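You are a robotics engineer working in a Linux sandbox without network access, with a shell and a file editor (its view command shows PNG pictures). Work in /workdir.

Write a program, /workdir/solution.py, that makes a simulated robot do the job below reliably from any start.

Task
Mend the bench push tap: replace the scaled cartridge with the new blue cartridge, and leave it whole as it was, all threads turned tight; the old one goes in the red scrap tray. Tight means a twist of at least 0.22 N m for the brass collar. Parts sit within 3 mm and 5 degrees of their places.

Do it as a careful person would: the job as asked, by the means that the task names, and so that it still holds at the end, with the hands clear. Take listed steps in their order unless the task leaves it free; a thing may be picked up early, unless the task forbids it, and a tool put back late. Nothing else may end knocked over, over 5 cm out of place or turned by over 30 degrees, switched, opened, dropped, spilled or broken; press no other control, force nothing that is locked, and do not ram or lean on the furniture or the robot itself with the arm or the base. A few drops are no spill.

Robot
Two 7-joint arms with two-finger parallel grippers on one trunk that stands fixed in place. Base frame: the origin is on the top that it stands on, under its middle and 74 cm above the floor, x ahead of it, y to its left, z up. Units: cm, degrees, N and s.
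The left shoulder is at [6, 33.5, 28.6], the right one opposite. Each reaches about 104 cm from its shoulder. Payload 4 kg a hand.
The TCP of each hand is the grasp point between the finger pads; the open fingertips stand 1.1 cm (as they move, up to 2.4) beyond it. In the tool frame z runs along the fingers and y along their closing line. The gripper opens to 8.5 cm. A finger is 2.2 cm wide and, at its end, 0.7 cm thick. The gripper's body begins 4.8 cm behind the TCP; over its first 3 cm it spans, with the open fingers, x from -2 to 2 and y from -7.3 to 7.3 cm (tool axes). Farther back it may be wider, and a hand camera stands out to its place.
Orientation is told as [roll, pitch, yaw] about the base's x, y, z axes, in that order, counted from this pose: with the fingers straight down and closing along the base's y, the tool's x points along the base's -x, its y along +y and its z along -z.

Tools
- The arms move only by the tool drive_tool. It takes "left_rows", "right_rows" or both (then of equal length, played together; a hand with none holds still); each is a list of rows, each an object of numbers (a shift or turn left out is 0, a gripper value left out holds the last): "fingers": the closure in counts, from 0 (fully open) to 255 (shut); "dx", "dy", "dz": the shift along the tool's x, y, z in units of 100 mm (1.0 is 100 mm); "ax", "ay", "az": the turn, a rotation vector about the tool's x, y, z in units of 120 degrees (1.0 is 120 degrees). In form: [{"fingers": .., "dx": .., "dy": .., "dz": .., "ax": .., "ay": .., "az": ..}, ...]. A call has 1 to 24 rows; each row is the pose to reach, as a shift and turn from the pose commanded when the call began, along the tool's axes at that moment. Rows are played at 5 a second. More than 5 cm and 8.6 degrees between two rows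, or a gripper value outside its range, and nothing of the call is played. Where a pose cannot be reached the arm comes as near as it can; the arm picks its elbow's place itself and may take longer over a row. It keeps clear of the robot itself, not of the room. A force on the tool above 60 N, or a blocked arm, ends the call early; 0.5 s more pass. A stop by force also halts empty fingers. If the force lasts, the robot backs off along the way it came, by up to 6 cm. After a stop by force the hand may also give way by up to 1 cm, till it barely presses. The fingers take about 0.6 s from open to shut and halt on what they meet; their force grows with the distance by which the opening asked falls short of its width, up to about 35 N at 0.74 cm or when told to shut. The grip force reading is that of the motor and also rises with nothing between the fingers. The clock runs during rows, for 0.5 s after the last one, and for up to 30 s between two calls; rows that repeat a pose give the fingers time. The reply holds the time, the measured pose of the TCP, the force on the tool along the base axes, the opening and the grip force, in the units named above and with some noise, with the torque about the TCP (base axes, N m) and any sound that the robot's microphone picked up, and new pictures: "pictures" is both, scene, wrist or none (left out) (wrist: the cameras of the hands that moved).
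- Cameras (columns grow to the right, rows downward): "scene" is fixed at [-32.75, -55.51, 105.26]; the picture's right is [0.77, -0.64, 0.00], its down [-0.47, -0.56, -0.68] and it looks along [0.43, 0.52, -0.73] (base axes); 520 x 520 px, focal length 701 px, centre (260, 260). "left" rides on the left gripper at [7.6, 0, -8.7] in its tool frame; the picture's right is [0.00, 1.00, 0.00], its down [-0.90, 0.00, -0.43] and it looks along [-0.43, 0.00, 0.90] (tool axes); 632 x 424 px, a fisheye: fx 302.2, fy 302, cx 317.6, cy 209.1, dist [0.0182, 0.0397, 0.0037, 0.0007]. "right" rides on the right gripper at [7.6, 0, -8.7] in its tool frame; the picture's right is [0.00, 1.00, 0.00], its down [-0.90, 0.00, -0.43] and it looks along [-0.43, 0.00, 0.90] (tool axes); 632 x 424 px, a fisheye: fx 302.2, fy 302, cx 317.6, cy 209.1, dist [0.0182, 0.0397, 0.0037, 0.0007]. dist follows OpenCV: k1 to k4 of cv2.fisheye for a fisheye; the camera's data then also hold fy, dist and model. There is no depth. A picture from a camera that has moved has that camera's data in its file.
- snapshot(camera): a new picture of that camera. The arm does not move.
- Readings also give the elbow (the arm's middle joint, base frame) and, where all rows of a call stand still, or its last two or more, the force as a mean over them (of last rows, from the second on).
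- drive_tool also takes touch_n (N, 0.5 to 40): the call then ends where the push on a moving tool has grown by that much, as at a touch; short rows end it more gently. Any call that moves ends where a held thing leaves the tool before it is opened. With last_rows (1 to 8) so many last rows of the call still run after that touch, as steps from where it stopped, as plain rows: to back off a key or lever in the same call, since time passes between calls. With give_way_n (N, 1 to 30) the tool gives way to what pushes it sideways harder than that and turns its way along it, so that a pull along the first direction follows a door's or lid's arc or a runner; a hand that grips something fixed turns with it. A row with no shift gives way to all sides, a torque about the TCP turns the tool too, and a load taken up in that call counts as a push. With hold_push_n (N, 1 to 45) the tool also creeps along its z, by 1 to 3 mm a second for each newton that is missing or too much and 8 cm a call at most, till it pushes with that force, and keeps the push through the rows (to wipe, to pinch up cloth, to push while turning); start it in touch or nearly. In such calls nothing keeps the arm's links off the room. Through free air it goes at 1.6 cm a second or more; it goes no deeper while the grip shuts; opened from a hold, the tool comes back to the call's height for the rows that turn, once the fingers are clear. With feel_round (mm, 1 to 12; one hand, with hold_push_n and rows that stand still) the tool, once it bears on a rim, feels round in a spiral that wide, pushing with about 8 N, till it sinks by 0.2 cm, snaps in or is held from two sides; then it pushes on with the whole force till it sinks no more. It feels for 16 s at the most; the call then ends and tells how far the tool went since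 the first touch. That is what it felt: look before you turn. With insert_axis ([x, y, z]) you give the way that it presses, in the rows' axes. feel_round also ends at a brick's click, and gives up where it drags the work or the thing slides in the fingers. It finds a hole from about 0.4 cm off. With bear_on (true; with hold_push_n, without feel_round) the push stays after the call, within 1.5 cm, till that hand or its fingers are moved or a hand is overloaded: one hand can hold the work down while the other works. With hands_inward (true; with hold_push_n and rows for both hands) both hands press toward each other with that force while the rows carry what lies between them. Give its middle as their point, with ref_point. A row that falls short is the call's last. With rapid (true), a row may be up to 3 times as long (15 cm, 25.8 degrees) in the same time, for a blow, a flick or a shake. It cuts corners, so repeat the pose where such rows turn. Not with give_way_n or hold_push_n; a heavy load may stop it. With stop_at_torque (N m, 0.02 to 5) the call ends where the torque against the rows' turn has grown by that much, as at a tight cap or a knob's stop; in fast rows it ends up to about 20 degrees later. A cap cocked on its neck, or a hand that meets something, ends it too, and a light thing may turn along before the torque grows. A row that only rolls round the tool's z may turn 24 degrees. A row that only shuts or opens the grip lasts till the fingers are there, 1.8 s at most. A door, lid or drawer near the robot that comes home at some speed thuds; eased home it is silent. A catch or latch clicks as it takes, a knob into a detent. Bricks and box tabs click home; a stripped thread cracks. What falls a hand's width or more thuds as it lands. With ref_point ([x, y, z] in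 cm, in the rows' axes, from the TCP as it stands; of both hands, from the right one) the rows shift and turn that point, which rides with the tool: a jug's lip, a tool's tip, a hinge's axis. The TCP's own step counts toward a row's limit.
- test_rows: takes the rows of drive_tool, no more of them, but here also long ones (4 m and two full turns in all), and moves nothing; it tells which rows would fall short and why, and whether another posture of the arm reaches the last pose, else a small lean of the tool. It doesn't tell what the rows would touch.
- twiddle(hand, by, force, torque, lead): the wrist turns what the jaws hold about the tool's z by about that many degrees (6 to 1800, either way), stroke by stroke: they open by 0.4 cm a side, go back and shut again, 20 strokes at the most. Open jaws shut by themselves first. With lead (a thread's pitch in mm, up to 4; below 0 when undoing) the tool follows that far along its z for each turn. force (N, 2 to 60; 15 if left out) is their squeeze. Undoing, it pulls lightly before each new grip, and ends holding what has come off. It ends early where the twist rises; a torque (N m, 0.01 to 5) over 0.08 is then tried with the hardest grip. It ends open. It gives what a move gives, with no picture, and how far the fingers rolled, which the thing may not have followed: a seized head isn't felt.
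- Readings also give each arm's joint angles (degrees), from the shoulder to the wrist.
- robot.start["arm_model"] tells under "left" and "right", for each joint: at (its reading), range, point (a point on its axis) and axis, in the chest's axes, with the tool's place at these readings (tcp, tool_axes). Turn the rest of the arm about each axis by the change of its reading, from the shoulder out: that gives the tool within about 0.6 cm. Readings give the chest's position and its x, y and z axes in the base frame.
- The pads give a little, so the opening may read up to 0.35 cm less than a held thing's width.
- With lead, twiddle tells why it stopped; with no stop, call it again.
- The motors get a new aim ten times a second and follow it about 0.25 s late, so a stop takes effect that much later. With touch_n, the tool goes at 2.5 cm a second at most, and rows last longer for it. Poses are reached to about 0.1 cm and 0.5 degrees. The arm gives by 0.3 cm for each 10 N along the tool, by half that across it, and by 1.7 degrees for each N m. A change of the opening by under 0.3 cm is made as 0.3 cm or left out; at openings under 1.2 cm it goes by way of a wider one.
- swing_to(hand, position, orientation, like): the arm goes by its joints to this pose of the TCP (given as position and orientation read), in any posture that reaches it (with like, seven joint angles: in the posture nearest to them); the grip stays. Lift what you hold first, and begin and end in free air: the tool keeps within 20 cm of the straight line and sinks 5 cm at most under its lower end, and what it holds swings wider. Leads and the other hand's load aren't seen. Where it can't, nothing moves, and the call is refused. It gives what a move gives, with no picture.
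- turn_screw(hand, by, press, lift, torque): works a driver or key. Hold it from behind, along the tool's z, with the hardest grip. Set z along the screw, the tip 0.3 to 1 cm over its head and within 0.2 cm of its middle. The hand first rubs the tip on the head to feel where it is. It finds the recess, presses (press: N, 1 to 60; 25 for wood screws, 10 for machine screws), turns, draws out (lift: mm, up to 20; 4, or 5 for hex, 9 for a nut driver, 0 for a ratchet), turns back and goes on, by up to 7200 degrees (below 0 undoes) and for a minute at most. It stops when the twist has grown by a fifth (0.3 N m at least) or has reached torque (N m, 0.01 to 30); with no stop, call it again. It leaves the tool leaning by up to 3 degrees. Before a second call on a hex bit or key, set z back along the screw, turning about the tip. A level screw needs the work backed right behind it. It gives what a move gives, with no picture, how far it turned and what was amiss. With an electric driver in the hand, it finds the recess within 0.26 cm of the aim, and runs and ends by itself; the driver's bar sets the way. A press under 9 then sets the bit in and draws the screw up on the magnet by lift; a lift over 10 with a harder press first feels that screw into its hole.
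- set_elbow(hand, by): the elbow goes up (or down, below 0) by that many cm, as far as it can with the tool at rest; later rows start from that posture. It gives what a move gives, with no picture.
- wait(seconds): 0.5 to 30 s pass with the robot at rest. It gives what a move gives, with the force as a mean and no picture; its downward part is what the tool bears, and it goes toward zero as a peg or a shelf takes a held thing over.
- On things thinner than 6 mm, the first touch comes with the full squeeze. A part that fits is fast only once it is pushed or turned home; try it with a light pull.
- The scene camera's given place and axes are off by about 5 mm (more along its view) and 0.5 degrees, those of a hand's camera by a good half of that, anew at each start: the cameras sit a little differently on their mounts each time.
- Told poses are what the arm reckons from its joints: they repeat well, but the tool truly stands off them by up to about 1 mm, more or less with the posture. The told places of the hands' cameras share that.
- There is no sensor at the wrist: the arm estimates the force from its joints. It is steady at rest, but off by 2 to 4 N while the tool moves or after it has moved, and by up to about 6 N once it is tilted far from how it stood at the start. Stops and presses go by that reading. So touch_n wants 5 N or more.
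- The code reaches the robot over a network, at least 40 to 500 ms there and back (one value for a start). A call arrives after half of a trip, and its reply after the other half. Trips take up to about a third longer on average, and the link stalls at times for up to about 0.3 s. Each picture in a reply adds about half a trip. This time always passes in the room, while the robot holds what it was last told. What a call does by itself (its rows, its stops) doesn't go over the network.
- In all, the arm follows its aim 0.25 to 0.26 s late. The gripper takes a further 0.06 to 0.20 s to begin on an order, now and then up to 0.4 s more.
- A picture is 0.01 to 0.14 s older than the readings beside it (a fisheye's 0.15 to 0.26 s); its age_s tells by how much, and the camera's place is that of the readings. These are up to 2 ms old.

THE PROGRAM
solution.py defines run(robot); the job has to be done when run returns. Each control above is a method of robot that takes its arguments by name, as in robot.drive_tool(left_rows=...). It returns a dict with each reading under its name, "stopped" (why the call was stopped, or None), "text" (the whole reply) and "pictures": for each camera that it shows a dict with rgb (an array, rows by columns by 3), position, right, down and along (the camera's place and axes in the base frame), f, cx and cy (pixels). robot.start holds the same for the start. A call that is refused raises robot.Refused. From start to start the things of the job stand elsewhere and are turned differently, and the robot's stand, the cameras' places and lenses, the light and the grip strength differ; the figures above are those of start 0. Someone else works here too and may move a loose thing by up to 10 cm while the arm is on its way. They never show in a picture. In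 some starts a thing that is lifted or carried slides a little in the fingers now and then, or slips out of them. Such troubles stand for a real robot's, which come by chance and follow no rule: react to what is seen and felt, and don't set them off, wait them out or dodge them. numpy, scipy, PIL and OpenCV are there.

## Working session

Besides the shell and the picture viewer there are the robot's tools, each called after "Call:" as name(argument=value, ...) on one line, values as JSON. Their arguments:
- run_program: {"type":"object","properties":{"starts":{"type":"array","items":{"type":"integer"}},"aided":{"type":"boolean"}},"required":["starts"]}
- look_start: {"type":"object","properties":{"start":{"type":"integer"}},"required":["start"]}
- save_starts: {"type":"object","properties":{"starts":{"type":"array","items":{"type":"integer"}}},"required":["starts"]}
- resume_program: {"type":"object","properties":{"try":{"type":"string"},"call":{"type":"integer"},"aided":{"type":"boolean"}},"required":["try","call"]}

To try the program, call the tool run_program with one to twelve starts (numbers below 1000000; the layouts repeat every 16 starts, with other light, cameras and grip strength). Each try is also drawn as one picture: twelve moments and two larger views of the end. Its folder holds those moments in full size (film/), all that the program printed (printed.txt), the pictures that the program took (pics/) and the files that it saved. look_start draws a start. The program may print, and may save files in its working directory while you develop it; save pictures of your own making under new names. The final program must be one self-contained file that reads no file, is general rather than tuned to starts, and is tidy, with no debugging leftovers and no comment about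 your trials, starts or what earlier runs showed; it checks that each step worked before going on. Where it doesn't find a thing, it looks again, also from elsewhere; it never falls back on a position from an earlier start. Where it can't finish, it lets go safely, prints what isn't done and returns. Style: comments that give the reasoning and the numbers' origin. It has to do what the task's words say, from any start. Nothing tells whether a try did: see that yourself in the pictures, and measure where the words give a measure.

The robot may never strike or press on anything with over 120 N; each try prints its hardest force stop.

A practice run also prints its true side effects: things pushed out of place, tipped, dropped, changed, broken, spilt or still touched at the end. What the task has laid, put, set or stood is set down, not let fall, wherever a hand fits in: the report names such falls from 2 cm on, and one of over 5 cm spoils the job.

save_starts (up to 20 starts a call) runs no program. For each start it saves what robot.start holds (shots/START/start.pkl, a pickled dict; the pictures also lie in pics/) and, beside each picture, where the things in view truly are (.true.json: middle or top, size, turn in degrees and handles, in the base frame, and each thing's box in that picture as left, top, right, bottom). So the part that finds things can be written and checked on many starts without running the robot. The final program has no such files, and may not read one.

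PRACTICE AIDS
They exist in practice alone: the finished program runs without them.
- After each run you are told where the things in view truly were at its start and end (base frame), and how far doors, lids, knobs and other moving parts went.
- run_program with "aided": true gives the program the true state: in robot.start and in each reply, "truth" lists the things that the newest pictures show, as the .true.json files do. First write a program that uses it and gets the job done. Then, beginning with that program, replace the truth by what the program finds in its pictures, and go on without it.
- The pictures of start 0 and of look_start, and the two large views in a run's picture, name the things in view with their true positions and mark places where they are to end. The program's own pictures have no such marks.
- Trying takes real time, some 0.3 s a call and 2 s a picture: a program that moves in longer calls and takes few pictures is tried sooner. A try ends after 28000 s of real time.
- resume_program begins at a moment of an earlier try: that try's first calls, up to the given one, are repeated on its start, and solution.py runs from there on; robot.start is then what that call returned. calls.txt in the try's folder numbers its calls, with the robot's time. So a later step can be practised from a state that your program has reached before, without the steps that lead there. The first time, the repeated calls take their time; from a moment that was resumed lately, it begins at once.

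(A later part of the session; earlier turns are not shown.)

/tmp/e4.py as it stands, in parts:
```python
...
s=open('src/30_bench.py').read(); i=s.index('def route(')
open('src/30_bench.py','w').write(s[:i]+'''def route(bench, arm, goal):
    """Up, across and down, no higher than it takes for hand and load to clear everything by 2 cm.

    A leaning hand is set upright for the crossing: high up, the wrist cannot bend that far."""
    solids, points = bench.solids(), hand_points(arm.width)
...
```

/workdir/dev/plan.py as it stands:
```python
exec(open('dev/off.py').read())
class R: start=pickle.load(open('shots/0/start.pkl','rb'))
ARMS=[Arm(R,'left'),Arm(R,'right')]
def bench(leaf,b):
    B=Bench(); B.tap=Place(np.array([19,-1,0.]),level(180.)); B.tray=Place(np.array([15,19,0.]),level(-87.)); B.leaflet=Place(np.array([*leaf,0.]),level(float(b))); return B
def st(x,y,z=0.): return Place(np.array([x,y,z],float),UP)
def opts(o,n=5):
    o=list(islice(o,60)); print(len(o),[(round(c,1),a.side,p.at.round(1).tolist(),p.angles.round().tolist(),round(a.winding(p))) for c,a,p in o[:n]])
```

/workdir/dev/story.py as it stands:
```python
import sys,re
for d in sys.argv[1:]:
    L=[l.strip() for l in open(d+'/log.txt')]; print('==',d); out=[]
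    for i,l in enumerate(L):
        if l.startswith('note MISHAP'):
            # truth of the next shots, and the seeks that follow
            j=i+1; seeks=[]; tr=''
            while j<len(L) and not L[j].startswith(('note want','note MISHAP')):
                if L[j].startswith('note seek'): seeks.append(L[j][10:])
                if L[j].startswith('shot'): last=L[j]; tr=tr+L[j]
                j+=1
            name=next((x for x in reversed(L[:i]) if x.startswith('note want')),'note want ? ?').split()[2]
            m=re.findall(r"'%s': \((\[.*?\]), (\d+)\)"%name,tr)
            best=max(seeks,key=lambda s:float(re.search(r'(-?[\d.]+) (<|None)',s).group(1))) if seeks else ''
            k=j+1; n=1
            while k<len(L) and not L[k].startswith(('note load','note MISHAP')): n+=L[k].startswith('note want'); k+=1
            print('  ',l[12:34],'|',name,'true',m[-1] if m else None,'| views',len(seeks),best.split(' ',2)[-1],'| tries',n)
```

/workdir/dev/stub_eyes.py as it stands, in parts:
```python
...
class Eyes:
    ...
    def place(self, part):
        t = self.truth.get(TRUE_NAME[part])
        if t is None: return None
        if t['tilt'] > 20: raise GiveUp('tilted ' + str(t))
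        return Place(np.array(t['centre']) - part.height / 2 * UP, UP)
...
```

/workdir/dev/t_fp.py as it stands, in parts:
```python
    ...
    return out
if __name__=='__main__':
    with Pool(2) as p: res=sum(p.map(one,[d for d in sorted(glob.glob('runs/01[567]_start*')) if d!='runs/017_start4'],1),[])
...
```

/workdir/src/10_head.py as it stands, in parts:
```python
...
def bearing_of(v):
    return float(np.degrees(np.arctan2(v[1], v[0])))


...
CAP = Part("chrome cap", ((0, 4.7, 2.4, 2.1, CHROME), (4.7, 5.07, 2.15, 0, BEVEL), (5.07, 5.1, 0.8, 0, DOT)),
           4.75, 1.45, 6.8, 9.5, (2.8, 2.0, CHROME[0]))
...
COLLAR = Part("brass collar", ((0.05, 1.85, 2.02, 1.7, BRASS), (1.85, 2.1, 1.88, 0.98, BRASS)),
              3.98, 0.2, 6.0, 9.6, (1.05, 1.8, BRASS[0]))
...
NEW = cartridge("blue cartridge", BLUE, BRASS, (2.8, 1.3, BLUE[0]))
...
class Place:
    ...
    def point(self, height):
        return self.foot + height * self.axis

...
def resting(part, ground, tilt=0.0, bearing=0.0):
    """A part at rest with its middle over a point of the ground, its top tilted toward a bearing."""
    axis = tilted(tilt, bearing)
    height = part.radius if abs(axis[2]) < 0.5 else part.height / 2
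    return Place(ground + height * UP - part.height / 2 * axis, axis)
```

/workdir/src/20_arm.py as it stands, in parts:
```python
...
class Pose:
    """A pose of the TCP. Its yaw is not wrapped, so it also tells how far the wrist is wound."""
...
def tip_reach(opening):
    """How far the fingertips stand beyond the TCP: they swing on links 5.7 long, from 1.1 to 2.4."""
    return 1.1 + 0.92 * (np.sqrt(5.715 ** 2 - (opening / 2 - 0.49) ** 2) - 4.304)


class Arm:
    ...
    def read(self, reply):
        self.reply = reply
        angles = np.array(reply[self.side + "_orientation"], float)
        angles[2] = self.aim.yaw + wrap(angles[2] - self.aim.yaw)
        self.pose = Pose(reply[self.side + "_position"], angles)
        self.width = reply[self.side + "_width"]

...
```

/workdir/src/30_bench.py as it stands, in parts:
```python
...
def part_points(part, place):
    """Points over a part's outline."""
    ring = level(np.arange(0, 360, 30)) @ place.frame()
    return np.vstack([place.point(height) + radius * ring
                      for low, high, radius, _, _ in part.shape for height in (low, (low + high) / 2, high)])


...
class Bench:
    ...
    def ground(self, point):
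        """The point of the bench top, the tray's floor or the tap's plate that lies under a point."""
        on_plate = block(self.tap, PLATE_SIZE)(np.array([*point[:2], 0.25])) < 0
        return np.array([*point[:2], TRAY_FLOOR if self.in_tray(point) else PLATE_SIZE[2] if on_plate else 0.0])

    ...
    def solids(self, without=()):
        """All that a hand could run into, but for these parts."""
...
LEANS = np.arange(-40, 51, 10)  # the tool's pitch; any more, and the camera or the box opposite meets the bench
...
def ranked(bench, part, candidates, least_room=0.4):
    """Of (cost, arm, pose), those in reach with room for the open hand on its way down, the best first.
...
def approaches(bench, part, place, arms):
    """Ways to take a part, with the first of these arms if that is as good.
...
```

Call:
run_program(starts=[33,205,206,207,208,209,210,211,212,213,214,215], aided=true)

```text
start 33: the program ran to its end; ended at 953 s after 548 calls; force stops 0; side effects: none; picture: runs/030_start33/film.png
truly, at the start (base frame, cm): blue cartridge middle [15.6, -22.9, 3.2], turned 138.0 degrees; chrome push cap middle [19.0, -1.0, 12.1], turned -90.0 degrees; scrap top [15.0, 19.0, 0.4], turned -87.0 degrees; push tap leaflet middle [36.4, -3.0, 13.3], turned -82.0 degrees; tank hood middle [18.5, -40.5, 1.7], turned -86.0 degrees; dispenser tank body middle [18.5, -51.0, 7.6], turned -90.0 degrees
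truly, at the end (base frame, cm): chrome push cap middle [19.0, -1.0, 12.1], turned -147.0 degrees; scaled cartridge middle [15.1, 17.9, 3.6], turned -78.0 degrees; scrap top [15.0, 19.0, 0.4], turned -87.0 degrees; dispenser tank body middle [18.5, -51.0, 7.6], turned -90.0 degrees; dispenser leaflet middle [38.9, -66.0, 13.3], turned -90.0 degrees
The chrome cap: injected drop.
The blue cartridge: injected drop.
The blue cartridge: injected drop.
The tap is mended.

start 205: the program ran to its end; ended at 1477 s after 719 calls; force stops 0; side effects: none; picture: runs/030_start205/film.png
truly, at the start (base frame, cm): blue cartridge middle [23.2, -8.2, 3.2], turned -98.0 degrees; chrome push cap middle [19.0, -1.0, 12.1], turned -90.0 degrees; scrap top [15.0, 19.0, 0.4], turned -87.0 degrees; push tap leaflet middle [37.8, 0.8, 13.3], turned -94.0 degrees; red scrap tray middle [15.0, 19.0, 1.6], turned -87.0 degrees
truly, at the end (base frame, cm): chrome push cap middle [19.0, -1.0, 12.1], turned -148.0 degrees; scaled cartridge middle [15.3, 18.8, 3.6], turned -43.0 degrees; scrap top [15.0, 19.0, 0.4], turned -87.0 degrees; dispenser tank body middle [18.5, -51.0, 7.6], turned -90.0 degrees; dispenser leaflet middle [38.9, -66.0, 13.3], turned -90.0 degrees
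The chrome cap: injected drop.
The scaled cartridge: injected drop.
The scaled cartridge: injected drop.
The brass collar: injected drop.
The brass collar: injected drop.
The chrome cap: injected drop.
The chrome cap: it slipped out of the fingers.
The chrome cap: the arm did not arrive (out of reach).
The tap is mended.

start 206: the program ran to its end; ended at 670 s after 401 calls; force stops 0; side effects: none; picture: runs/030_start206/film.png
truly, at the start (base frame, cm): blue cartridge middle [24.6, 11.3, 3.2], turned -124.0 degrees; chrome push cap middle [19.0, -1.0, 12.1], turned -90.0 degrees; scrap top [15.0, 19.0, 0.4], turned -87.0 degrees; push tap leaflet middle [39.6, -1.1, 13.3], turned -90.0 degrees
truly, at the end (base frame, cm): chrome push cap middle [19.0, -1.0, 12.1], turned -89.0 degrees; scaled cartridge middle [14.8, 18.2, 3.6], turned -78.0 degrees; scrap top [15.0, 19.0, 0.4], turned -87.0 degrees; dispenser tank body middle [18.5, -51.0, 7.6], turned -90.0 degrees; dispenser leaflet middle [38.9, -66.0, 13.3], turned -90.0 degrees
The chrome cap: injected drop.
The brass collar: injected drop.
The chrome cap: injected drop.
The tap is mended.

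start 207: the program ran to its end; ended at 839 s after 362 calls; force stops 0; side effects: none; picture: runs/030_start207/film.png
truly, at the start (base frame, cm): blue cartridge middle [14.1, -11.4, 3.2], turned 79.0 degrees; chrome push cap middle [19.0, -1.0, 12.1], turned -90.0 degrees; scrap top [15.0, 19.0, 0.4], turned -87.0 degrees; push tap leaflet middle [35.0, -2.3, 13.3], turned -93.0 degrees; red scrap tray middle [15.0, 19.0, 1.6], turned -87.0 degrees
truly, at the end (base frame, cm): blue cartridge middle [17.1, -14.0, 3.2], turned 9.0 degrees; brass collar middle [19.0, -1.0, 10.7], turned -90.0 degrees; chrome push cap middle [11.6, -5.5, 2.4], turned -51.0 degrees; scaled cartridge middle [19.0, -1.0, 10.6], turned -90.0 degrees; scrap top [15.0, 19.0, 0.4], turned -87.0 degrees; dispenser tank body middle [18.5, -51.0, 7.6], turned -90.0 degrees; dispenser leaflet middle [38.9, -66.0, 13.3], turned -90.0 degrees
The chrome cap: injected drop.
The chrome cap: injected drop.
The chrome cap: injected drop.
The chrome cap: it slipped out of the fingers.
The chrome cap: injected drop.
Stopped: the chrome cap kept going wrong. Not done: take the chrome cap off; unscrew the brass collar; put the scaled cartridge in the tray; fit the blue cartridge; screw the brass collar tight; press the chrome cap on.

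start 208: the program ran to its end; ended at 1002 s after 511 calls; force stops 0; side effects: pt worn was dropped, not set down; picture: runs/030_start208/film.png
truly, at the start (base frame, cm): blue cartridge middle [13.8, -15.9, 3.2], turned -1.0 degrees; chrome push cap middle [19.0, -1.0, 12.1], turned -90.0 degrees; scrap top [15.0, 19.0, 0.4], turned -87.0 degrees; push tap leaflet middle [35.1, -3.4, 13.3], turned -96.0 degrees; tank hood middle [18.5, -40.5, 1.7], turned -86.0 degrees
truly, at the end (base frame, cm): blue cartridge middle [13.8, -15.9, 3.2], turned -1.0 degrees; brass collar middle [2.1, -17.9, 1.1], turned -80.0 degrees; chrome push cap middle [7.6, -10.3, 2.6], turned 92.0 degrees; dispenser tank body middle [18.5, -51.0, 7.6], turned -90.0 degrees; dispenser leaflet middle [38.9, -66.0, 13.3], turned -90.0 degrees
The chrome cap: injected drop.
The scaled cartridge: injected drop.
Stopped: the scaled cartridge could not be gripped. Not done: put the scaled cartridge in the tray; fit the blue cartridge; screw the brass collar tight; press the chrome cap on.

start 209: the program ran to its end; ended at 666 s after 420 calls; force stops 0; side effects: none; picture: runs/030_start209/film.png
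truly, at the start (base frame, cm): blue cartridge middle [15.6, -22.9, 3.2], turned 138.0 degrees; chrome push cap middle [19.0, -1.0, 12.1], turned -90.0 degrees; scrap top [15.0, 19.0, 0.4], turned -87.0 degrees; push tap leaflet middle [36.4, -3.0, 13.3], turned -82.0 degrees; dispenser tank body middle [18.5, -51.0, 7.6], turned -90.0 degrees; tank hood middle [18.5, -40.5, 1.7], turned -86.0 degrees
truly, at the end (base frame, cm): chrome push cap middle [19.0, -1.0, 12.1], turned -89.0 degrees; scaled cartridge middle [15.3, 19.1, 3.6], turned -48.0 degrees; scrap top [15.0, 19.0, 0.4], turned -87.0 degrees; dispenser tank body middle [18.5, -51.0, 7.6], turned -90.0 degrees; dispenser leaflet middle [38.9, -66.0, 13.3], turned -90.0 degrees
The brass collar: it slipped out of the fingers.
The brass collar: injected drop.
The blue cartridge: injected drop.
The tap is mended.

start 210: the program ran to its end; ended at 832 s after 485 calls; force stops 0; side effects: none; picture: runs/030_start210/film.png
truly, at the start (base frame, cm): blue cartridge middle [7.8, 3.8, 3.2], turned -44.0 degrees; chrome push cap middle [19.0, -1.0, 12.1], turned -90.0 degrees; scrap top [15.0, 19.0, 0.4], turned -87.0 degrees; push tap leaflet middle [36.0, -4.8, 13.3], turned -86.0 degrees; red scrap tray middle [15.0, 19.0, 1.6], turned -87.0 degrees
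truly, at the end (base frame, cm): chrome push cap middle [19.0, -1.0, 12.1], turned 39.0 degrees; scaled cartridge middle [15.0, 17.9, 3.6], turned -78.0 degrees; scrap top [15.0, 19.0, 0.4], turned -87.0 degrees; dispenser tank body middle [18.5, -51.0, 7.6], turned -90.0 degrees; dispenser leaflet middle [38.9, -66.0, 13.3], turned -90.0 degrees
The chrome cap: injected drop.
The brass collar: injected drop.
The blue cartridge: injected drop.
The chrome cap: injected drop.
The tap is mended.

start 211: the program ran to its end; ended at 652 s after 389 calls; force stops 0; side effects: pt worn was dropped, not set down; picture: runs/030_start211/film.png
truly, at the start (base frame, cm): blue cartridge middle [9.4, -8.1, 3.2], turned -117.0 degrees; chrome push cap middle [19.0, -1.0, 12.1], turned -90.0 degrees; scrap top [15.0, 19.0, 0.4], turned -87.0 degrees; push tap leaflet middle [37.5, -10.5, 13.3], turned -85.0 degrees; red scrap tray middle [15.0, 19.0, 1.6], turned -87.0 degrees
truly, at the end (base frame, cm): blue cartridge middle [14.2, -8.9, 1.5], turned -89.0 degrees; brass collar middle [0.4, -11.7, 1.1], turned 157.0 degrees; chrome push cap middle [18.4, -14.4, 2.6], turned -99.0 degrees; scaled cartridge middle [14.9, 18.0, 3.6], turned -66.0 degrees; scrap top [15.0, 19.0, 0.4], turned -87.0 degrees; dispenser tank body middle [18.5, -51.0, 7.6], turned -90.0 degrees; dispenser leaflet middle [38.9, -66.0, 13.3], turned -90.0 degrees
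The scaled cartridge: injected drop.
The blue cartridge: injected drop.
The blue cartridge: injected drop.
The blue cartridge: injected drop.
The blue cartridge: it slipped out of the fingers.
The blue cartridge: it slipped out of the fingers.
Stopped: the blue cartridge kept going wrong. Not done: fit the blue cartridge; screw the brass collar tight; press the chrome cap on.

start 212: the program ran to its end; ended at 809 s after 394 calls; force stops 0; side effects: none; picture: runs/030_start212/film.png
truly, at the start (base frame, cm): blue cartridge middle [8.7, -16.7, 3.2], turned -111.0 degrees; chrome push cap middle [19.0, -1.0, 12.1], turned -90.0 degrees; scrap top [15.0, 19.0, 0.4], turned -87.0 degrees; push tap leaflet middle [36.5, 2.7, 13.3], turned -85.0 degrees; red scrap tray middle [15.0, 19.0, 1.6], turned -87.0 degrees
truly, at the end (base frame, cm): blue cartridge middle [10.0, -21.0, 1.5], turned -156.0 degrees; brass collar middle [1.9, -12.0, 1.1], turned 151.0 degrees; chrome push cap middle [19.0, -14.0, 2.6], turned -96.0 degrees; scaled cartridge middle [15.1, 17.8, 3.6], turned -77.0 degrees; scrap top [15.0, 19.0, 0.4], turned -87.0 degrees; dispenser tank body middle [18.5, -51.0, 7.6], turned -90.0 degrees; dispenser leaflet middle [38.9, -66.0, 13.3], turned -90.0 degrees
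The blue cartridge: injected drop.
The blue cartridge: injected drop.
The blue cartridge: the arm did not arrive (out of reach).
The blue cartridge: the arm did not arrive (out of reach).
The blue cartridge: the arm did not arrive (out of reach).
Stopped: the blue cartridge kept going wrong. Not done: fit the blue cartridge; screw the brass collar tight; press the chrome cap on.

start 213: the program ran to its end; ended at 587 s after 393 calls; force stops 0; side effects: none; picture: runs/030_start213/film.png
truly, at the start (base frame, cm): blue cartridge middle [9.1, -9.0, 3.2], turned -17.0 degrees; chrome push cap middle [19.0, -1.0, 12.1], turned -90.0 degrees; scrap top [15.0, 19.0, 0.4], turned -87.0 degrees; push tap leaflet middle [35.0, -7.0, 13.3], turned -96.0 degrees; red scrap tray middle [15.0, 19.0, 1.6], turned -87.0 degrees
truly, at the end (base frame, cm): blue cartridge middle [24.8, 5.1, 1.5], turned 35.0 degrees; brass collar middle [5.9, -17.0, 1.1], turned -75.0 degrees; chrome push cap middle [15.9, -14.0, 2.6], turned -129.0 degrees; scaled cartridge middle [15.5, 18.1, 3.6], turned -28.0 degrees; scrap top [15.0, 19.0, 0.4], turned -87.0 degrees; dispenser tank body middle [18.5, -51.0, 7.6], turned -90.0 degrees; dispenser leaflet middle [38.9, -66.0, 13.3], turned -90.0 degrees
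The scaled cartridge: injected drop.
The blue cartridge: injected drop.
Stopped: the blue cartridge could not be gripped. Not done: fit the blue cartridge; screw the brass collar tight; press the chrome cap on.

start 214: the program ran to its end; ended at 799 s after 423 calls; force stops 0; side effects: none; picture: runs/030_start214/film.png
truly, at the start (base frame, cm): blue cartridge middle [7.9, -6.6, 3.2], turned 40.0 degrees; chrome push cap middle [19.0, -1.0, 12.1], turned -90.0 degrees; scrap top [15.0, 19.0, 0.4], turned -87.0 degrees; push tap leaflet middle [38.7, -10.5, 13.3], turned -87.0 degrees
truly, at the end (base frame, cm): chrome push cap middle [19.0, -1.0, 12.1], turned -87.0 degrees; scaled cartridge middle [15.0, 17.9, 3.6], turned -79.0 degrees; scrap top [15.0, 19.0, 0.4], turned -87.0 degrees; dispenser tank body middle [18.5, -51.0, 7.6], turned -90.0 degrees; dispenser leaflet middle [38.9, -66.0, 13.3], turned -90.0 degrees
The chrome cap: injected drop.
The chrome cap: injected drop.
The brass collar: injected drop.
The brass collar: injected drop.
The tap is mended.

start 215: the program ran to its end; ended at 1957 s after 611 calls; force stops 0; side effects: none; picture: runs/030_start215/film.png
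truly, at the start (base frame, cm): blue cartridge middle [5.7, -14.3, 3.2], turned -110.0 degrees; chrome push cap middle [19.0, -1.0, 12.1], turned -90.0 degrees; scrap top [15.0, 19.0, 0.4], turned -87.0 degrees; push tap leaflet middle [39.7, -8.3, 13.3], turned -90.0 degrees; red scrap tray middle [15.0, 19.0, 1.6], turned -87.0 degrees
truly, at the end (base frame, cm): blue cartridge middle [18.8, -14.1, 3.2], turned -101.0 degrees; brass collar middle [19.0, -1.0, 10.7], turned -90.0 degrees; chrome push cap middle [8.5, -25.7, 2.4], turned -132.0 degrees; scaled cartridge middle [19.0, -1.0, 10.6], turned -90.0 degrees; scrap top [15.0, 19.0, 0.4], turned -87.0 degrees; dispenser tank body middle [18.5, -51.0, 7.6], turned -90.0 degrees; dispenser leaflet middle [38.9, -66.0, 13.3], turned -90.0 degrees
The chrome cap: it slipped out of the fingers.
The chrome cap: it slipped out of the fingers.
The chrome cap: injected drop.
Stopped: the chrome cap could not be gripped. Not done: take the chrome cap off; unscrew the brass collar; put the scaled cartridge in the tray; fit the blue cartridge; screw the brass collar tight; press the chrome cap on.
```

```bash
cd /workdir; python dev/story.py runs/030_start{207,208,211,212,213,215,205} | cut -c1-170; grep -h "out of reach" runs/030_start*/log.txt | cut -c1-330
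```

```text
== runs/030_start207
   injected drop | chrome true ('[9.6, -7.3, 2.6]', '0') | views 1 0.81 <[9.57, -7.32, 0.0] t0 b0> | tries 1
   injected drop | chrome true ('[11.6, -5.5, 2.4]', '90') | views 4 0.52 <[9.63, -7.17, 2.4] t90 b40> | tries 3
   injected drop | blue true ('[14.1, -11.5, 3.2]', '0') | views 3 0.49 <[14.05, -11.49, 0.0] t0 b0> | tries 2
   it slipped out of the  | blue true ('[17.1, -14.0, 3.2]', '0') | views 5 0.54 <[9.6, -7.11, 2.4] t90 b40> | tries 2
   injected drop | blue true None | views 0  | tries 1
== runs/030_start208
   injected drop | chrome true ('[18.0, -1.9, 13.2]', '29') | views 1 0.55 <[19.76, -0.63, 11.1] t43 b-139> | tries 6
   injected drop | scaled true ('[15.8, 22.4, 1.9]', '84') | views 10 0.37 <[18.24, -0.45, 7.7] t0 b0> | tries 8
== runs/030_start211
   injected drop | scaled true ('[16.0, 14.3, 3.6]', '0') | views 1 0.41 <[16.12, 14.28, 0.4] t0 b0> | tries 1
   injected drop | blue true ('[13.3, -9.9, 1.5]', '84') | views 1 0.55 <[10.52, -8.65, 1.22] t84 b-24> | tries 1
   injected drop | blue true ('[14.2, -8.9, 1.5]', '84') | views 1 0.63 <[11.24, -9.3, 1.22] t84 b8> | tries 2
   injected drop | brass true ('[8.4, -17.1, 1.1]', '0') | views 2 0.65 <[11.19, -9.41, 1.22] t84 b8> | tries 2
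   it slipped out of the  | brass true ('[7.3, -14.3, 1.1]', '0') | views 2 0.65 <[11.19, -9.38, 1.22] t84 b8> | tries 2
   it slipped out of the  | brass true None | views 0  | tries 1
== runs/030_start212
   injected drop | blue true ('[10.0, -21.0, 1.5]', '84') | views 1 0.54 <[9.22, -18.0, 1.22] t84 b-71> | tries 2
   injected drop | brass true ('[1.0, -12.7, 1.1]', '0') | views 5 0.68 <[1.09, -12.74, 0.0] t0 b0> | tries 2
   the arm did not arrive | brass true ('[1.9, -12.0, 1.1]', '0') | views 1 0.56 <[9.21, -17.99, 1.22] t84 b-72> | tries 2
   the arm did not arrive | brass true ('[1.9, -12.0, 1.1]', '0') | views 1 0.55 <[9.21, -18.02, 1.22] t84 b-72> | tries 3
   the arm did not arrive | brass true None | views 0  | tries 1
== runs/030_start213
   injected drop | scaled true ('[19.0, -1.0, 10.6]', '0') | views 1 0.6 <[18.78, -1.03, 7.7] t0 b0> | tries 1
   injected drop | blue true ('[24.9, 5.5, 1.5]', '84') | views 6 0.47 <[22.89, 8.09, 1.22] t84 b-53> | tries 8
== runs/030_start215
   it slipped out of the  | chrome true ('[17.7, -15.8, 2.6]', '180') | views 1 0.59 <[17.97, -15.59, 5.1] t180 b0> | tries 1
   it slipped out of the  | chrome true ('[8.5, -25.7, 2.4]', '90') | views 10 0.29 <[10.55, -27.05, 2.4] t90 b137> | tries 4
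   injected drop | blue true ('[5.6, -14.4, 3.2]', '0') | views 13 0.53 <[5.79, -14.35, 0.0] t0 b0> | tries 3
== runs/030_start205
   injected drop | chrome true ('[14.1, -12.6, 2.4]', '90') | views 2 0.5 <[12.84, -10.35, 2.4] t90 b-49> | tries 2
   injected drop | scaled true ('[19.0, -1.0, 10.6]', '0') | views 1 0.58 <[18.78, -1.0, 7.7] t0 b0> | tries 1
   injected drop | scaled true ('[19.0, -1.0, 10.6]', '0') | views 1 0.59 <[18.78, -1.0, 7.7] t0 b0> | tries 1
   injected drop | brass true ('[7.1, -11.9, 1.1]', '0') | views 4 0.6 <[7.2, -11.85, 0.0] t0 b0> | tries 1
   injected drop | brass true ('[18.0, -1.7, 12.5]', '48') | views 1 0.51 <[18.78, -1.23, 11.2] t43 b-144> | tries 2
   injected drop | chrome true ('[15.4, -11.7, 2.4]', '90') | views 1 0.55 <[15.01, -9.07, 2.4] t90 b-74> | tries 1
   it slipped out of the  | chrome true ('[16.0, -17.3, 2.6]', '180') | views 1 0.71 <[16.06, -17.16, 5.1] t180 b0> | tries 1
   the arm did not arrive | chrome true ('[19.0, -14.1, 2.6]', '0') | views 1 0.8 <[18.89, -14.06, 0.0] t0 b0> | tries 1
1372.1 r play  [12.64, -15.27, 13.3] [-0.3, 50.0, -33.3] F [-0.7, -0.1, 0.7] Tz 0.15 w 4.72 g 39.8 j7 175.9 ez 64.3  ['right hand out of reach, approached as far as the arm can: row 5 (row 5: joint 3, 7 at its end (1 is at the shoulder); short by 2.2 cm and 1.0 degrees']
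   note MISHAP the arm did not arrive (out of reach)
 671.0 r play  [16.93, 23.38, 42.97] [0.0, 1.2, -101.2] F [0.5, -1.4, -0.8] Tz 0.0 w 3.8 g 0.2 j7 1.2 ez 58.9  ['right hand out of reach, approached as far as the arm can: row 8 (row 8: joint 6 at its end (1 is at the shoulder); short by 2.0 cm and 1.0 degrees)']
 564.9 l play  [1.86, -12.2, 10.04] [-0.3, -5.1, 54.6] F [0.2, 0.4, 0.8] Tz 0.01 w 5.97 g 0.0 j7 43.9 ez 61.61  ["left hand out of reach, approached as far as the arm can: row 14 (row 14: the arm would meet the robot's body; short by 0.0 cm and 5.0 degrees)"]
   note MISHAP the arm did not arrive (out of reach)
 603.3 l play  [1.81, -12.18, 10.11] [0.1, -5.4, 54.6] F [0.8, 0.1, 1.3] Tz -0.04 w 5.97 g 0.0 j7 43.9 ez 61.5  ["left hand out of reach, approached as far as the arm can: row 14 (row 14: the arm would meet the robot's body; short by 0.0 cm and 5.0 degrees)"]
   note MISHAP the arm did not arrive (out of reach)
 714.7 l play  [7.88, -10.52, 39.62] [-0.4, -19.5, 77.4] F [1.7, -0.4, 1.6] Tz 0.35 w 5.97 g 0.1 j7 15.6 ez 64.1  ['left hand out of reach, approached as far as the arm can: row 8 (row 8: joint 6 at its end (1 is at the shoulder); short by 1.5 cm and 1.0 degrees)']
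 798.6 l play  [1.88, -12.25, 10.07] [0.0, -4.9, 55.0] F [0.5, 2.0, 0.2] Tz -0.01 w 6.09 g 0.1 j7 44.3 ez 61.6  ["left hand out of reach, approached as far as the arm can: row 14 (row 14: the arm would meet the robot's body; short by 0.0 cm and 5.0 degrees)"]
   note MISHAP the arm did not arrive (out of reach)
1950.8 r play  [9.12, -23.42, 40.24] [-0.2, -39.9, -94.6] F [-0.1, -0.3, -0.8] Tz -0.09 w 6.8 g 0.0 j7 5.0 ez 70.7  ['right hand out of reach, approached as far as the arm can: row 8 (row 8: joint 6 at its end (1 is at the shoulder); short by 0.9 cm and 0.0 degrees)']
```

```bash
cd /workdir && cat > /tmp/p6.py <<'EOF'
exec(open('dev/plan.py').read())
from dataclasses import replace
B=bench((28,-3),4)
def end_grips(B,part,place,gap=1.6,least=0.3):
    w=part.height; P=replace(part,opening=min(w+gap,8.5)); c=[]
    mid=place.point(w/2)
    for arm,yaw,lean in product(ARMS,bearing_of(place.axis)+90+180*np.arange(-3,4),LEANS):
        pose=Pose(mid,[0,lean,yaw]); 
        z=max(mid[2],0.4+np.cos(np.radians(lean))+1.1*abs(np.sin(np.radians(lean))))
        c.append((0,arm,Pose(np.array([*mid[:2],z])-(tip_reach(w)-1)*pose.axes[:,2],pose.angles)))
    return ranked(B,P,c,least)
if __name__=='__main__':
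  for part in (NEW,COLLAR,CAP):
    print(part.name); tot=np.zeros(3)
    for x in range(28,-3,-3):
        row=''
        for y in range(-26,15,3):
            ok=n=0
            for b in range(0,360 if part is NEW else 180,30):
                p=resting(part,B.ground(np.array([x,y,0.])),part.lying_tilt,b)
                if min(s(part_points(part,p)).min() for s in B.solids())<-0.2: continue
                a=bool(approaches(B,part,p,ARMS)); e=a or bool(end_grips(B,part,p)); n+=1; ok+=e; tot+=[1,a,e]
            row+='   .' if not n else '%4d'%(100*(n-ok)/n)
        print('%3d'%x,row)
    print(tot/tot[0])
EOF
timeout 570 python /tmp/p6.py
```

```text
blue cartridge
 28   16  33  50  50   0   .   .   .   .   .   .   .   .   .
 25    0   0   0   0   8  16  27  88 100 100  87  50  50  66
 22    0   0   0   0   0   0  22   0   .   .  28  11  16  25
 19    0   0   0   0   0   0  33   .   .   .  50   0  33  33
 16    0   0   0   0   0   0  20 100   .   .  28  20  41  16
 13   16   8   0   0   0   0   8  81 100 100  60   8  41  41
 10   27   8   0   0   0   0   0  58 100  91  75   0  25   8
  7   20   8   0   0   0   0   8  75 100 100  58  25   0  33
  4   33   8   0   0   0   0  25 100   .   .   .  33   0   0
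  1   25   8   0   0   0   0  25   .   .   .   .  20   8   0
 -2   16   0   0   0   0   0  33   .   .   .   .  33   8   0
[1.   0.63 0.81]
brass collar
 28    0  66  80 100 100   .   .   .   .   .   .   .   .   .
 25    0   0   0   0   0   0  16  50 100 100  66  16  16  50
 22    0   0   0   0   0   0   0  66   .   .  16   0   0  50
 19    0   0   0   0   0   0   0 100   .   .  50   0  50  50
 16    0   0   0   0   0   0   0 100   .   .  33   0  66   0
 13    0   0   0   0   0   0   0 100 100 100  50   0  66   0
 10    0   0   0   0   0   0   0  66 100 100  33   0  33  83
  7   50   0   0   0   0   0   0  83 100 100  66   0   0  33
  4   33   0   0   0   0   0   0 100   .   .   .   0   0   0
  1    0   0   0   0   0   0  50   .   .   .   .  50   0   0
 -2    0   0   0   0   0   0  33   .   .   .   .  33   0   0
[1.   0.64 0.8 ]
chrome cap
 28    0   0   .   .   .   .   .   .   .   .   .   .   .   .
 25    0   0   0   0   0   0  50  75 100 100  66  60  50   0
 22    0   0   0   0   0   0   0   .   .   .   0   0   0  50
 19    0   0   0   0   0   0   0   .   .   .   0   0  33  33
 16    0   0   0   0   0   0   0   .   .   .   0   0  66   0
 13    0   0   0   0   0   0   0 100 100 100  66   0  66   0
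 10    0   0   0   0   0   0   0  83 100 100  50   0   0  33
  7    .   0   0   0   0   0   0 100 100 100  66   0   0  33
  4    .   0   0   0   0   0  16   .   .   .   .   0   0   0
  1    0   0   0   0   0   0  50   .   .   .   .   .   0   0
 -2    0   0   0   0   0   0  66   .   .   .   .   0   0   0
[1.   0.71 0.86]
```

```bash
cd /workdir && grep -n "note\|inject\|fingers" runs/030_start211/log.txt | sed -n '/INJECT scaled/,/want blue/p' | grep -v "tray" | cut -c1-150 | head -30; echo;  grep -n "note\|touch\|fingers" runs/030_start213/log.txt | sed -n '/INJECT blue/,$p' | grep -v "tray\|seek" | head -40 | cut -c1-170
```

```text
186:   note INJECT scaled cartridge [16.14, 12.6, 21.23]
187: 291.8 r inject  [15.53, 15.3, 21.22] [0.1, 1.4, -42.0] F [0.0, -0.8, -0.7] Tz 0.22 w 0.0 g 21.2 j7 30.9 ez 60.62  
188:   note MISHAP injected drop
189: 293.0 r fingers 3.8 [15.53, 15.3, 21.22] [0.1, 1.4, -42.0] F [0.0, -0.8, -0.8] Tz 0.2 w 3.81 g 0.1 j7 30.9 ez 60.62  
192:   note seek scaled cartridge 0.41 <[16.12, 14.28, 0.4] t0 b0>
193:   note want scaled cartridge <[16.12, 14.28, 0.4] t0 b0>
194:   note chosen right [16.12, 14.28, 6.73] [0.0, 0.0, -42.08]
195: 301.5 r fingers 3.8 [20.03, 0.01, 30.0] [0.1, 0.1, 2.4] F [-0.2, 1.1, -0.9] Tz 0.15 w 3.81 g 0.0 j7 80.7 ez 65.0  
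198:   note still scaled cartridge 0.42 <[16.09, 14.37, 0.4] t0 b0>
204:   note still scaled cartridge 0.27 <[16.06, 14.4, 0.4] t0 b0>
205: 314.5 r fingers  [16.09, 14.36, 6.77] [0.0, -0.1, -42.0] F [0.1, 0.2, 0.5] Tz 0.16 w 1.78 g 25.4 j7 22.6 ez 55.41  
209:   note load 0.35 <[-0.16, -0.0, 6.14] t178 b0> <[16.21, 14.28, 8.12] t2 b138>
210:   note set down right [15.05, 17.96, 6.54] [0.0, 2.09, -40.03]
213:   note load 0.27 <[-0.11, -0.0, 6.26] t178 b-0> <[14.93, 18.0, 7.85] t0 b-40>
219:   note load 0.33 <[-0.1, -0.0, 6.26] t179 b-0> <[14.92, 18.0, 0.51] t0 b-40>
220: 327.8 r fingers 3.8 [14.99, 17.95, 6.77] [0.0, 1.8, -39.7] F [0.1, 0.1, 0.9] Tz 0.24 w 3.74 g 0.2 j7 26.1 ez 53.81  
223:   note still scaled cartridge 0.44 <[15.0, 18.02, 0.4] t0 b0>
226:   note want blue cartridge <[9.6, -8.12, 0.0] t0 b0>

239:   note INJECT blue cartridge [18.91, -1.02, 19.64]
241:   note MISHAP injected drop
242: 337.1 r fingers 3.8 [18.86, -0.93, 19.69] [0.1, 0.5, -51.1] F [0.4, -1.0, 1.8] Tz 0.02 w 3.8 g 0.0 j7 94.3 ez 66.6  
263:   note want blue cartridge <[22.89, 8.09, 1.22] t84 b-53>
298:   note want blue cartridge <[25.99, 3.88, 1.22] t84 b123>
299:   note chosen right [23.21, 8.17, 3.15] [0.0, 0.0, -57.05]
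300: 470.2 r fingers 3.8 [9.01, 12.99, 24.0] [0.0, 0.1, -158.4] F [1.9, 0.2, 2.8] Tz 0.14 w 3.8 g 0.0 j7 -84.8 ez 64.91  
303:   note still blue cartridge 0.21 <[26.25, 3.81, 1.22] t84 b124>
306: 481.7 r play {'touch_n': 8.0} [23.4, 8.05, 3.13] [0.2, -0.2, -57.0] F [0.0, -0.9, 2.9] Tz 0.17 w 3.8 g 0.0 j7 5.0 ez 52.09  
308:   note still blue cartridge 0.17 <[25.92, 4.1, 1.22] t84 b127>
309: 486.5 r fingers  [23.42, 8.06, 3.18] [0.2, -0.2, -57.0] F [-0.1, -1.0, 2.9] Tz 0.18 w 2.39 g 27.8 j7 5.0 ez 52.1  
310: 487.7 r fingers 3.8 [23.42, 8.06, 3.17] [0.2, -0.2, -57.0] F [0.0, -1.0, 2.8] Tz 0.19 w 3.84 g 0.0 j7 5.0 ez 52.1  
312:   note want blue cartridge <[26.25, 3.81, 1.22] t84 b124>
313:   note chosen right [23.4, 8.06, 3.15] [0.0, 0.0, -56.16]
314: 489.8 r fingers 3.8 [23.41, 8.07, 10.62] [0.2, -0.1, -57.0] F [0.0, 0.1, 1.7] Tz 0.07 w 3.84 g 0.1 j7 10.6 ez 55.71  
317:   note still blue cartridge 0.21 <[26.16, 3.76, 1.22] t84 b119>
319: 498.0 r play {'touch_n': 8.0} [23.29, 7.99, 3.11] [0.0, 0.3, -56.0] F [1.2, 0.2, 1.0] Tz 0.1 w 3.84 g 0.1 j7 5.8 ez 51.91  
321:   note still blue cartridge 0.17 <[26.24, 3.56, 1.22] t84 b118>
322: 502.7 r fingers  [23.32, 8.0, 3.15] [0.0, 0.3, -56.1] F [0.9, 0.2, 1.3] Tz 0.11 w 2.39 g 27.4 j7 5.8 ez 51.91  
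323: 503.7 r fingers 3.8 [23.32, 8.0, 3.14] [0.0, 0.3, -56.1] F [1.0, 0.1, 1.2] Tz 0.1 w 3.84 g 0.1 j7 5.8 ez 51.91  
325:   note want blue cartridge <[26.16, 3.76, 1.22] t84 b119>
326:   note chosen right [23.65, 8.22, 3.15] [0.0, 0.0, -60.62]
327: 506.0 r fingers 3.8 [23.28, 7.96, 10.68] [0.0, 0.3, -56.0] F [1.1, 0.1, 2.4] Tz 0.06 w 3.84 g 0.1 j7 11.4 ez 55.59  
330:   note still blue cartridge 0.21 <[26.22, 3.69, 1.22] t84 b122>
333: 516.7 r play {'touch_n': 8.0} [23.74, 8.14, 3.17] [0.1, -0.1, -60.7] F [-0.3, -0.1, 1.1] Tz 0.02 w 3.84 g 0.0 j7 2.2 ez 51.99  
335:   note still blue cartridge 0.19 <[27.0, 1.97, 1.22] t84 b119>
336: 520.1 r fingers  [23.72, 8.14, 3.17] [0.1, 0.0, -60.7] F [-0.7, -0.1, 1.1] Tz 0.01 w 2.36 g 27.8 j7 2.1 ez 52.09  
337: 521.1 r fingers 3.8 [23.72, 8.14, 3.17] [0.1, 0.0, -60.7] F [-0.2, -0.1, 1.0] Tz 0.02 w 3.84 g 0.1 j7 2.1 ez 52.09  
339:   note want blue cartridge <[26.22, 3.69, 1.22] t84 b122>
340:   note chosen right [23.54, 8.05, 3.15] [0.0, 0.0, -58.39]
341: 523.2 r fingers 3.8 [23.66, 8.17, 10.64] [0.1, 0.0, -60.7] F [1.3, -0.1, 1.1] Tz 0.29 w 3.84 g 0.1 j7 7.6 ez 55.7  
344:   note still blue cartridge 0.21 <[26.3, 3.69, 1.22] t84 b124>
347: 532.2 r play {'touch_n': 8.0} [23.62, 8.03, 3.12] [0.1, 0.0, -58.3] F [1.0, 0.6, 1.2] Tz 0.09 w 3.84 g 0.0 j7 4.3 ez 52.19  
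349:   note still blue cartridge 0.17 <[26.28, 3.44, 1.22] t84 b115>
350: 535.5 r fingers  [23.64, 8.02, 3.14] [0.1, 0.0, -58.4] F [0.8, 0.6, 1.3] Tz 0.08 w 2.36 g 27.7 j7 4.3 ez 52.19  
351: 536.5 r fingers 3.8 [23.64, 8.02, 3.13] [0.1, 0.0, -58.4] F [0.7, 0.6, 1.2] Tz 0.09 w 3.84 g 0.0 j7 4.3 ez 52.19  
353:   note want blue cartridge <[26.3, 3.69, 1.22] t84 b124>
354:   note chosen right [23.41, 7.92, 3.15] [0.0, 0.0, -55.71]
355: 538.6 r fingers 3.8 [23.63, 8.04, 10.62] [-0.2, -0.1, -58.3] F [0.3, -0.5, 3.0] Tz -0.02 w 3.84 g 0.0 j7 10.2 ez 55.7  
358:   note still blue cartridge 0.2 <[26.16, 3.61, 1.22] t84 b117>
```

```bash
cd /workdir && cat > /tmp/p7.py <<'EOF'
exec(open('dev/plan.py').read())
from dataclasses import replace
B=bench((30,-3),4); rng=np.random.default_rng(int(sys.argv[1]))
def pinch(B,part,place,slant,gap=2.0,least=0.4):
    s=abs(np.sin(np.radians(slant))); w=part.grip_width*np.sqrt(1-s*s)+part.height*s; P=replace(part,opening=min(w+gap,8.5)); c=[]
    mid=place.point(part.height/2 if s>.9 else sum(part.shape[0][:2])/2)
    for arm,yaw,lean in product(ARMS,bearing_of(place.axis)+slant+180*np.arange(-3,4),LEANS):
        pose=Pose(mid,[0,lean,yaw]); 
        z=max(mid[2],0.3+np.cos(np.radians(lean))+1.1*abs(np.sin(np.radians(lean))))
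        c.append((0,arm,Pose(np.array([*mid[:2],z])-(tip_reach(w)-1)*pose.axes[:,2],pose.angles)))
    return bool(ranked(B,P,c,least))
for part in (NEW,COLLAR,CAP):
    R=[]
    while len(R)<150:
        g=np.array([19,-5,0.])+[*rng.normal(0,7,2),0]
        p=resting(part,B.ground(g),part.lying_tilt,rng.uniform(0,360))
        if min(s(part_points(part,p)).min() for s in B.solids())<-0.2: continue
        r=[bool(approaches(B,part,p,ARMS))]
        for f in (lambda:pinch(B,part,p,90),lambda:pinch(B,part,p,0),lambda:pinch(B,part,p,30) or pinch(B,part,p,-30),lambda:pinch(B,part,p,60) or pinch(B,part,p,-60),
                  lambda:any(pinch(B,part,p,s,1.2,0.15) for s in(0,90))):
            r.append(r[-1] or f())
        R.append(r)
    print(part.name,'regular,+ends,+barrel,+30,+60,+tight',np.mean(R,0))
EOF
timeout 570 python /tmp/p7.py 1
```

```text
blue cartridge regular,+ends,+barrel,+30,+60,+tight [0.53 0.64 0.71 0.77 0.82 0.85]
brass collar regular,+ends,+barrel,+30,+60,+tight [0.59 0.76 0.8  0.85 0.87 0.87]
chrome cap regular,+ends,+barrel,+30,+60,+tight [0.59 0.78 0.79 0.83 0.85 0.87]
```

```bash
cd /workdir && grep -n "note\|shot" runs/030_start208/log.txt | sed -n '/INJECT scaled/,$p' | grep -v "tray" | cut -c1-110 | head -26; cat dev/vm.py | head -30
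```

```text
252:   note INJECT scaled cartridge [15.05, 17.98, 21.23]
254:   note MISHAP injected drop
257:   shot 45 seek {'blue': ([13.8, -15.9, 3.2], 0), 'brass': ([2.1, -17.9, 1.1], 0), 'chrome': ([7.6, -10.3,
258:   note seek scaled cartridge 0.32 <[18.84, -0.98, 7.7] t0 b0>
260:   shot 46 seek {'blue': ([13.8, -15.9, 3.2], 0), 'brass': ([2.1, -17.9, 1.1], 0), 'chrome': ([7.6, -10.3,
261:   note seek scaled cartridge 0.32 <[18.57, -1.78, 7.7] t0 b0>
263:   shot 47 seek {'blue': ([13.8, -15.9, 3.2], 0), 'brass': ([2.1, -17.9, 1.1], 0), 'chrome': ([7.6, -10.3,
264:   note seek scaled cartridge 0.28 <[18.77, -0.13, 7.7] t0 b0>
266:   shot 48 seek {'blue': ([13.8, -15.9, 3.2], 0), 'brass': ([2.1, -17.9, 1.1], 0), 'chrome': ([7.6, -10.3,
267:   note seek scaled cartridge 0.14 <[18.24, -1.6, 7.7] t0 b0>
269:   shot 49 seek {'blue': ([13.8, -15.9, 3.2], 0), 'brass': ([2.1, -17.9, 1.1], 0), 'chrome': ([7.6, -10.3,
270:   note seek scaled cartridge 0.37 <[18.24, -0.45, 7.7] t0 b0>
274:   shot 50 seek {'blue': ([13.8, -15.9, 3.2], 0), 'brass': ([2.1, -17.9, 1.1], 0), 'chrome': ([7.6, -10.3,
275:   note seek scaled cartridge 0.3 <[19.64, -0.9, 7.7] t0 b0>
277:   shot 51 seek {'blue': ([13.8, -15.9, 3.2], 0), 'brass': ([2.1, -17.9, 1.1], 0), 'chrome': ([7.6, -10.3,
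278:   note seek scaled cartridge 0.27 <[19.44, -1.78, 7.7] t0 b0>
280:   shot 52 seek {'blue': ([13.8, -15.9, 3.2], 0), 'brass': ([2.1, -17.9, 1.1], 0), 'chrome': ([7.6, -10.3,
281:   note seek scaled cartridge 0.27 <[19.54, -0.03, 7.7] t0 b0>
283:   shot 53 seek {'blue': ([13.8, -15.9, 3.2], 0), 'brass': ([2.1, -17.9, 1.1], 0), 'chrome': ([7.6, -10.3,
284:   note seek scaled cartridge 0.25 <[18.72, -1.8, 7.7] t0 b0>
286:   shot 54 seek {'blue': ([13.8, -15.9, 3.2], 0), 'brass': ([2.1, -17.9, 1.1], 0), 'chrome': ([7.6, -10.3,
287:   note seek scaled cartridge 0.27 <[16.92, 23.6, 0.4] t0 b0>
288:   note want scaled cartridge <[18.24, -0.45, 7.7] t0 b0>
289:   note chosen right [18.24, -0.45, 14.03] [0.0, 0.0, -35.78]
292:   shot 55 grasp {'blue': ([13.8, -15.9, 3.2], 0), 'brass': ([2.1, -17.9, 1.1], 0), 'chrome': ([7.6, -10.3
293:   note still scaled cartridge 0.24 <[18.65, -0.76, 7.7] t0 b0>
import sys,pickle,numpy as np,cv2
from PIL import Image
def load(f): return pickle.load(open(f,'rb'))
def sheet(ims,cols,out='pics/m.png'):
    h=max(i.shape[0] for i in ims);w=max(i.shape[1] for i in ims)
    M=np.zeros((h*((len(ims)+cols-1)//cols),w*cols,3),np.uint8)
    for k,i in enumerate(ims): M[(k//cols)*h:(k//cols)*h+i.shape[0],(k%cols)*w:(k%cols)*w+i.shape[1]]=i
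    Image.fromarray(M).save(out)
def label(im,t):
    im=np.ascontiguousarray(im); cv2.putText(im,t,(2,12),0,0.4,(255,0,255),1); return im
if __name__=='__main__':
    import argparse
    p=argparse.ArgumentParser();p.add_argument('files',nargs='+');p.add_argument('-c',type=int,default=3);p.add_argument('-s',type=float,default=1);p.add_argument('-k',default=None)
    a=p.parse_args(); ims=[]
    for f in a.files:
        v=load(f); im=v['pic']['rgb']
        if a.k: x0,y0,x1,y1=map(int,a.k.split(',')); im=im[y0:y1,x0:x1]
        im=cv2.resize(im,None,fx=a.s,fy=a.s,interpolation=cv2.INTER_AREA if a.s<1 else cv2.INTER_CUBIC)
        ims.append(label(im,f[9:-4]+' '+v['tag']))
    sheet(ims,a.c)
```

```bash
cd /workdir && python dev/vm.py runs/030_start208/v045.pkl runs/030_start208/v047.pkl runs/030_start208/v049.pkl runs/030_start208/v052.pkl -c 2
```

```text
(no output)
```

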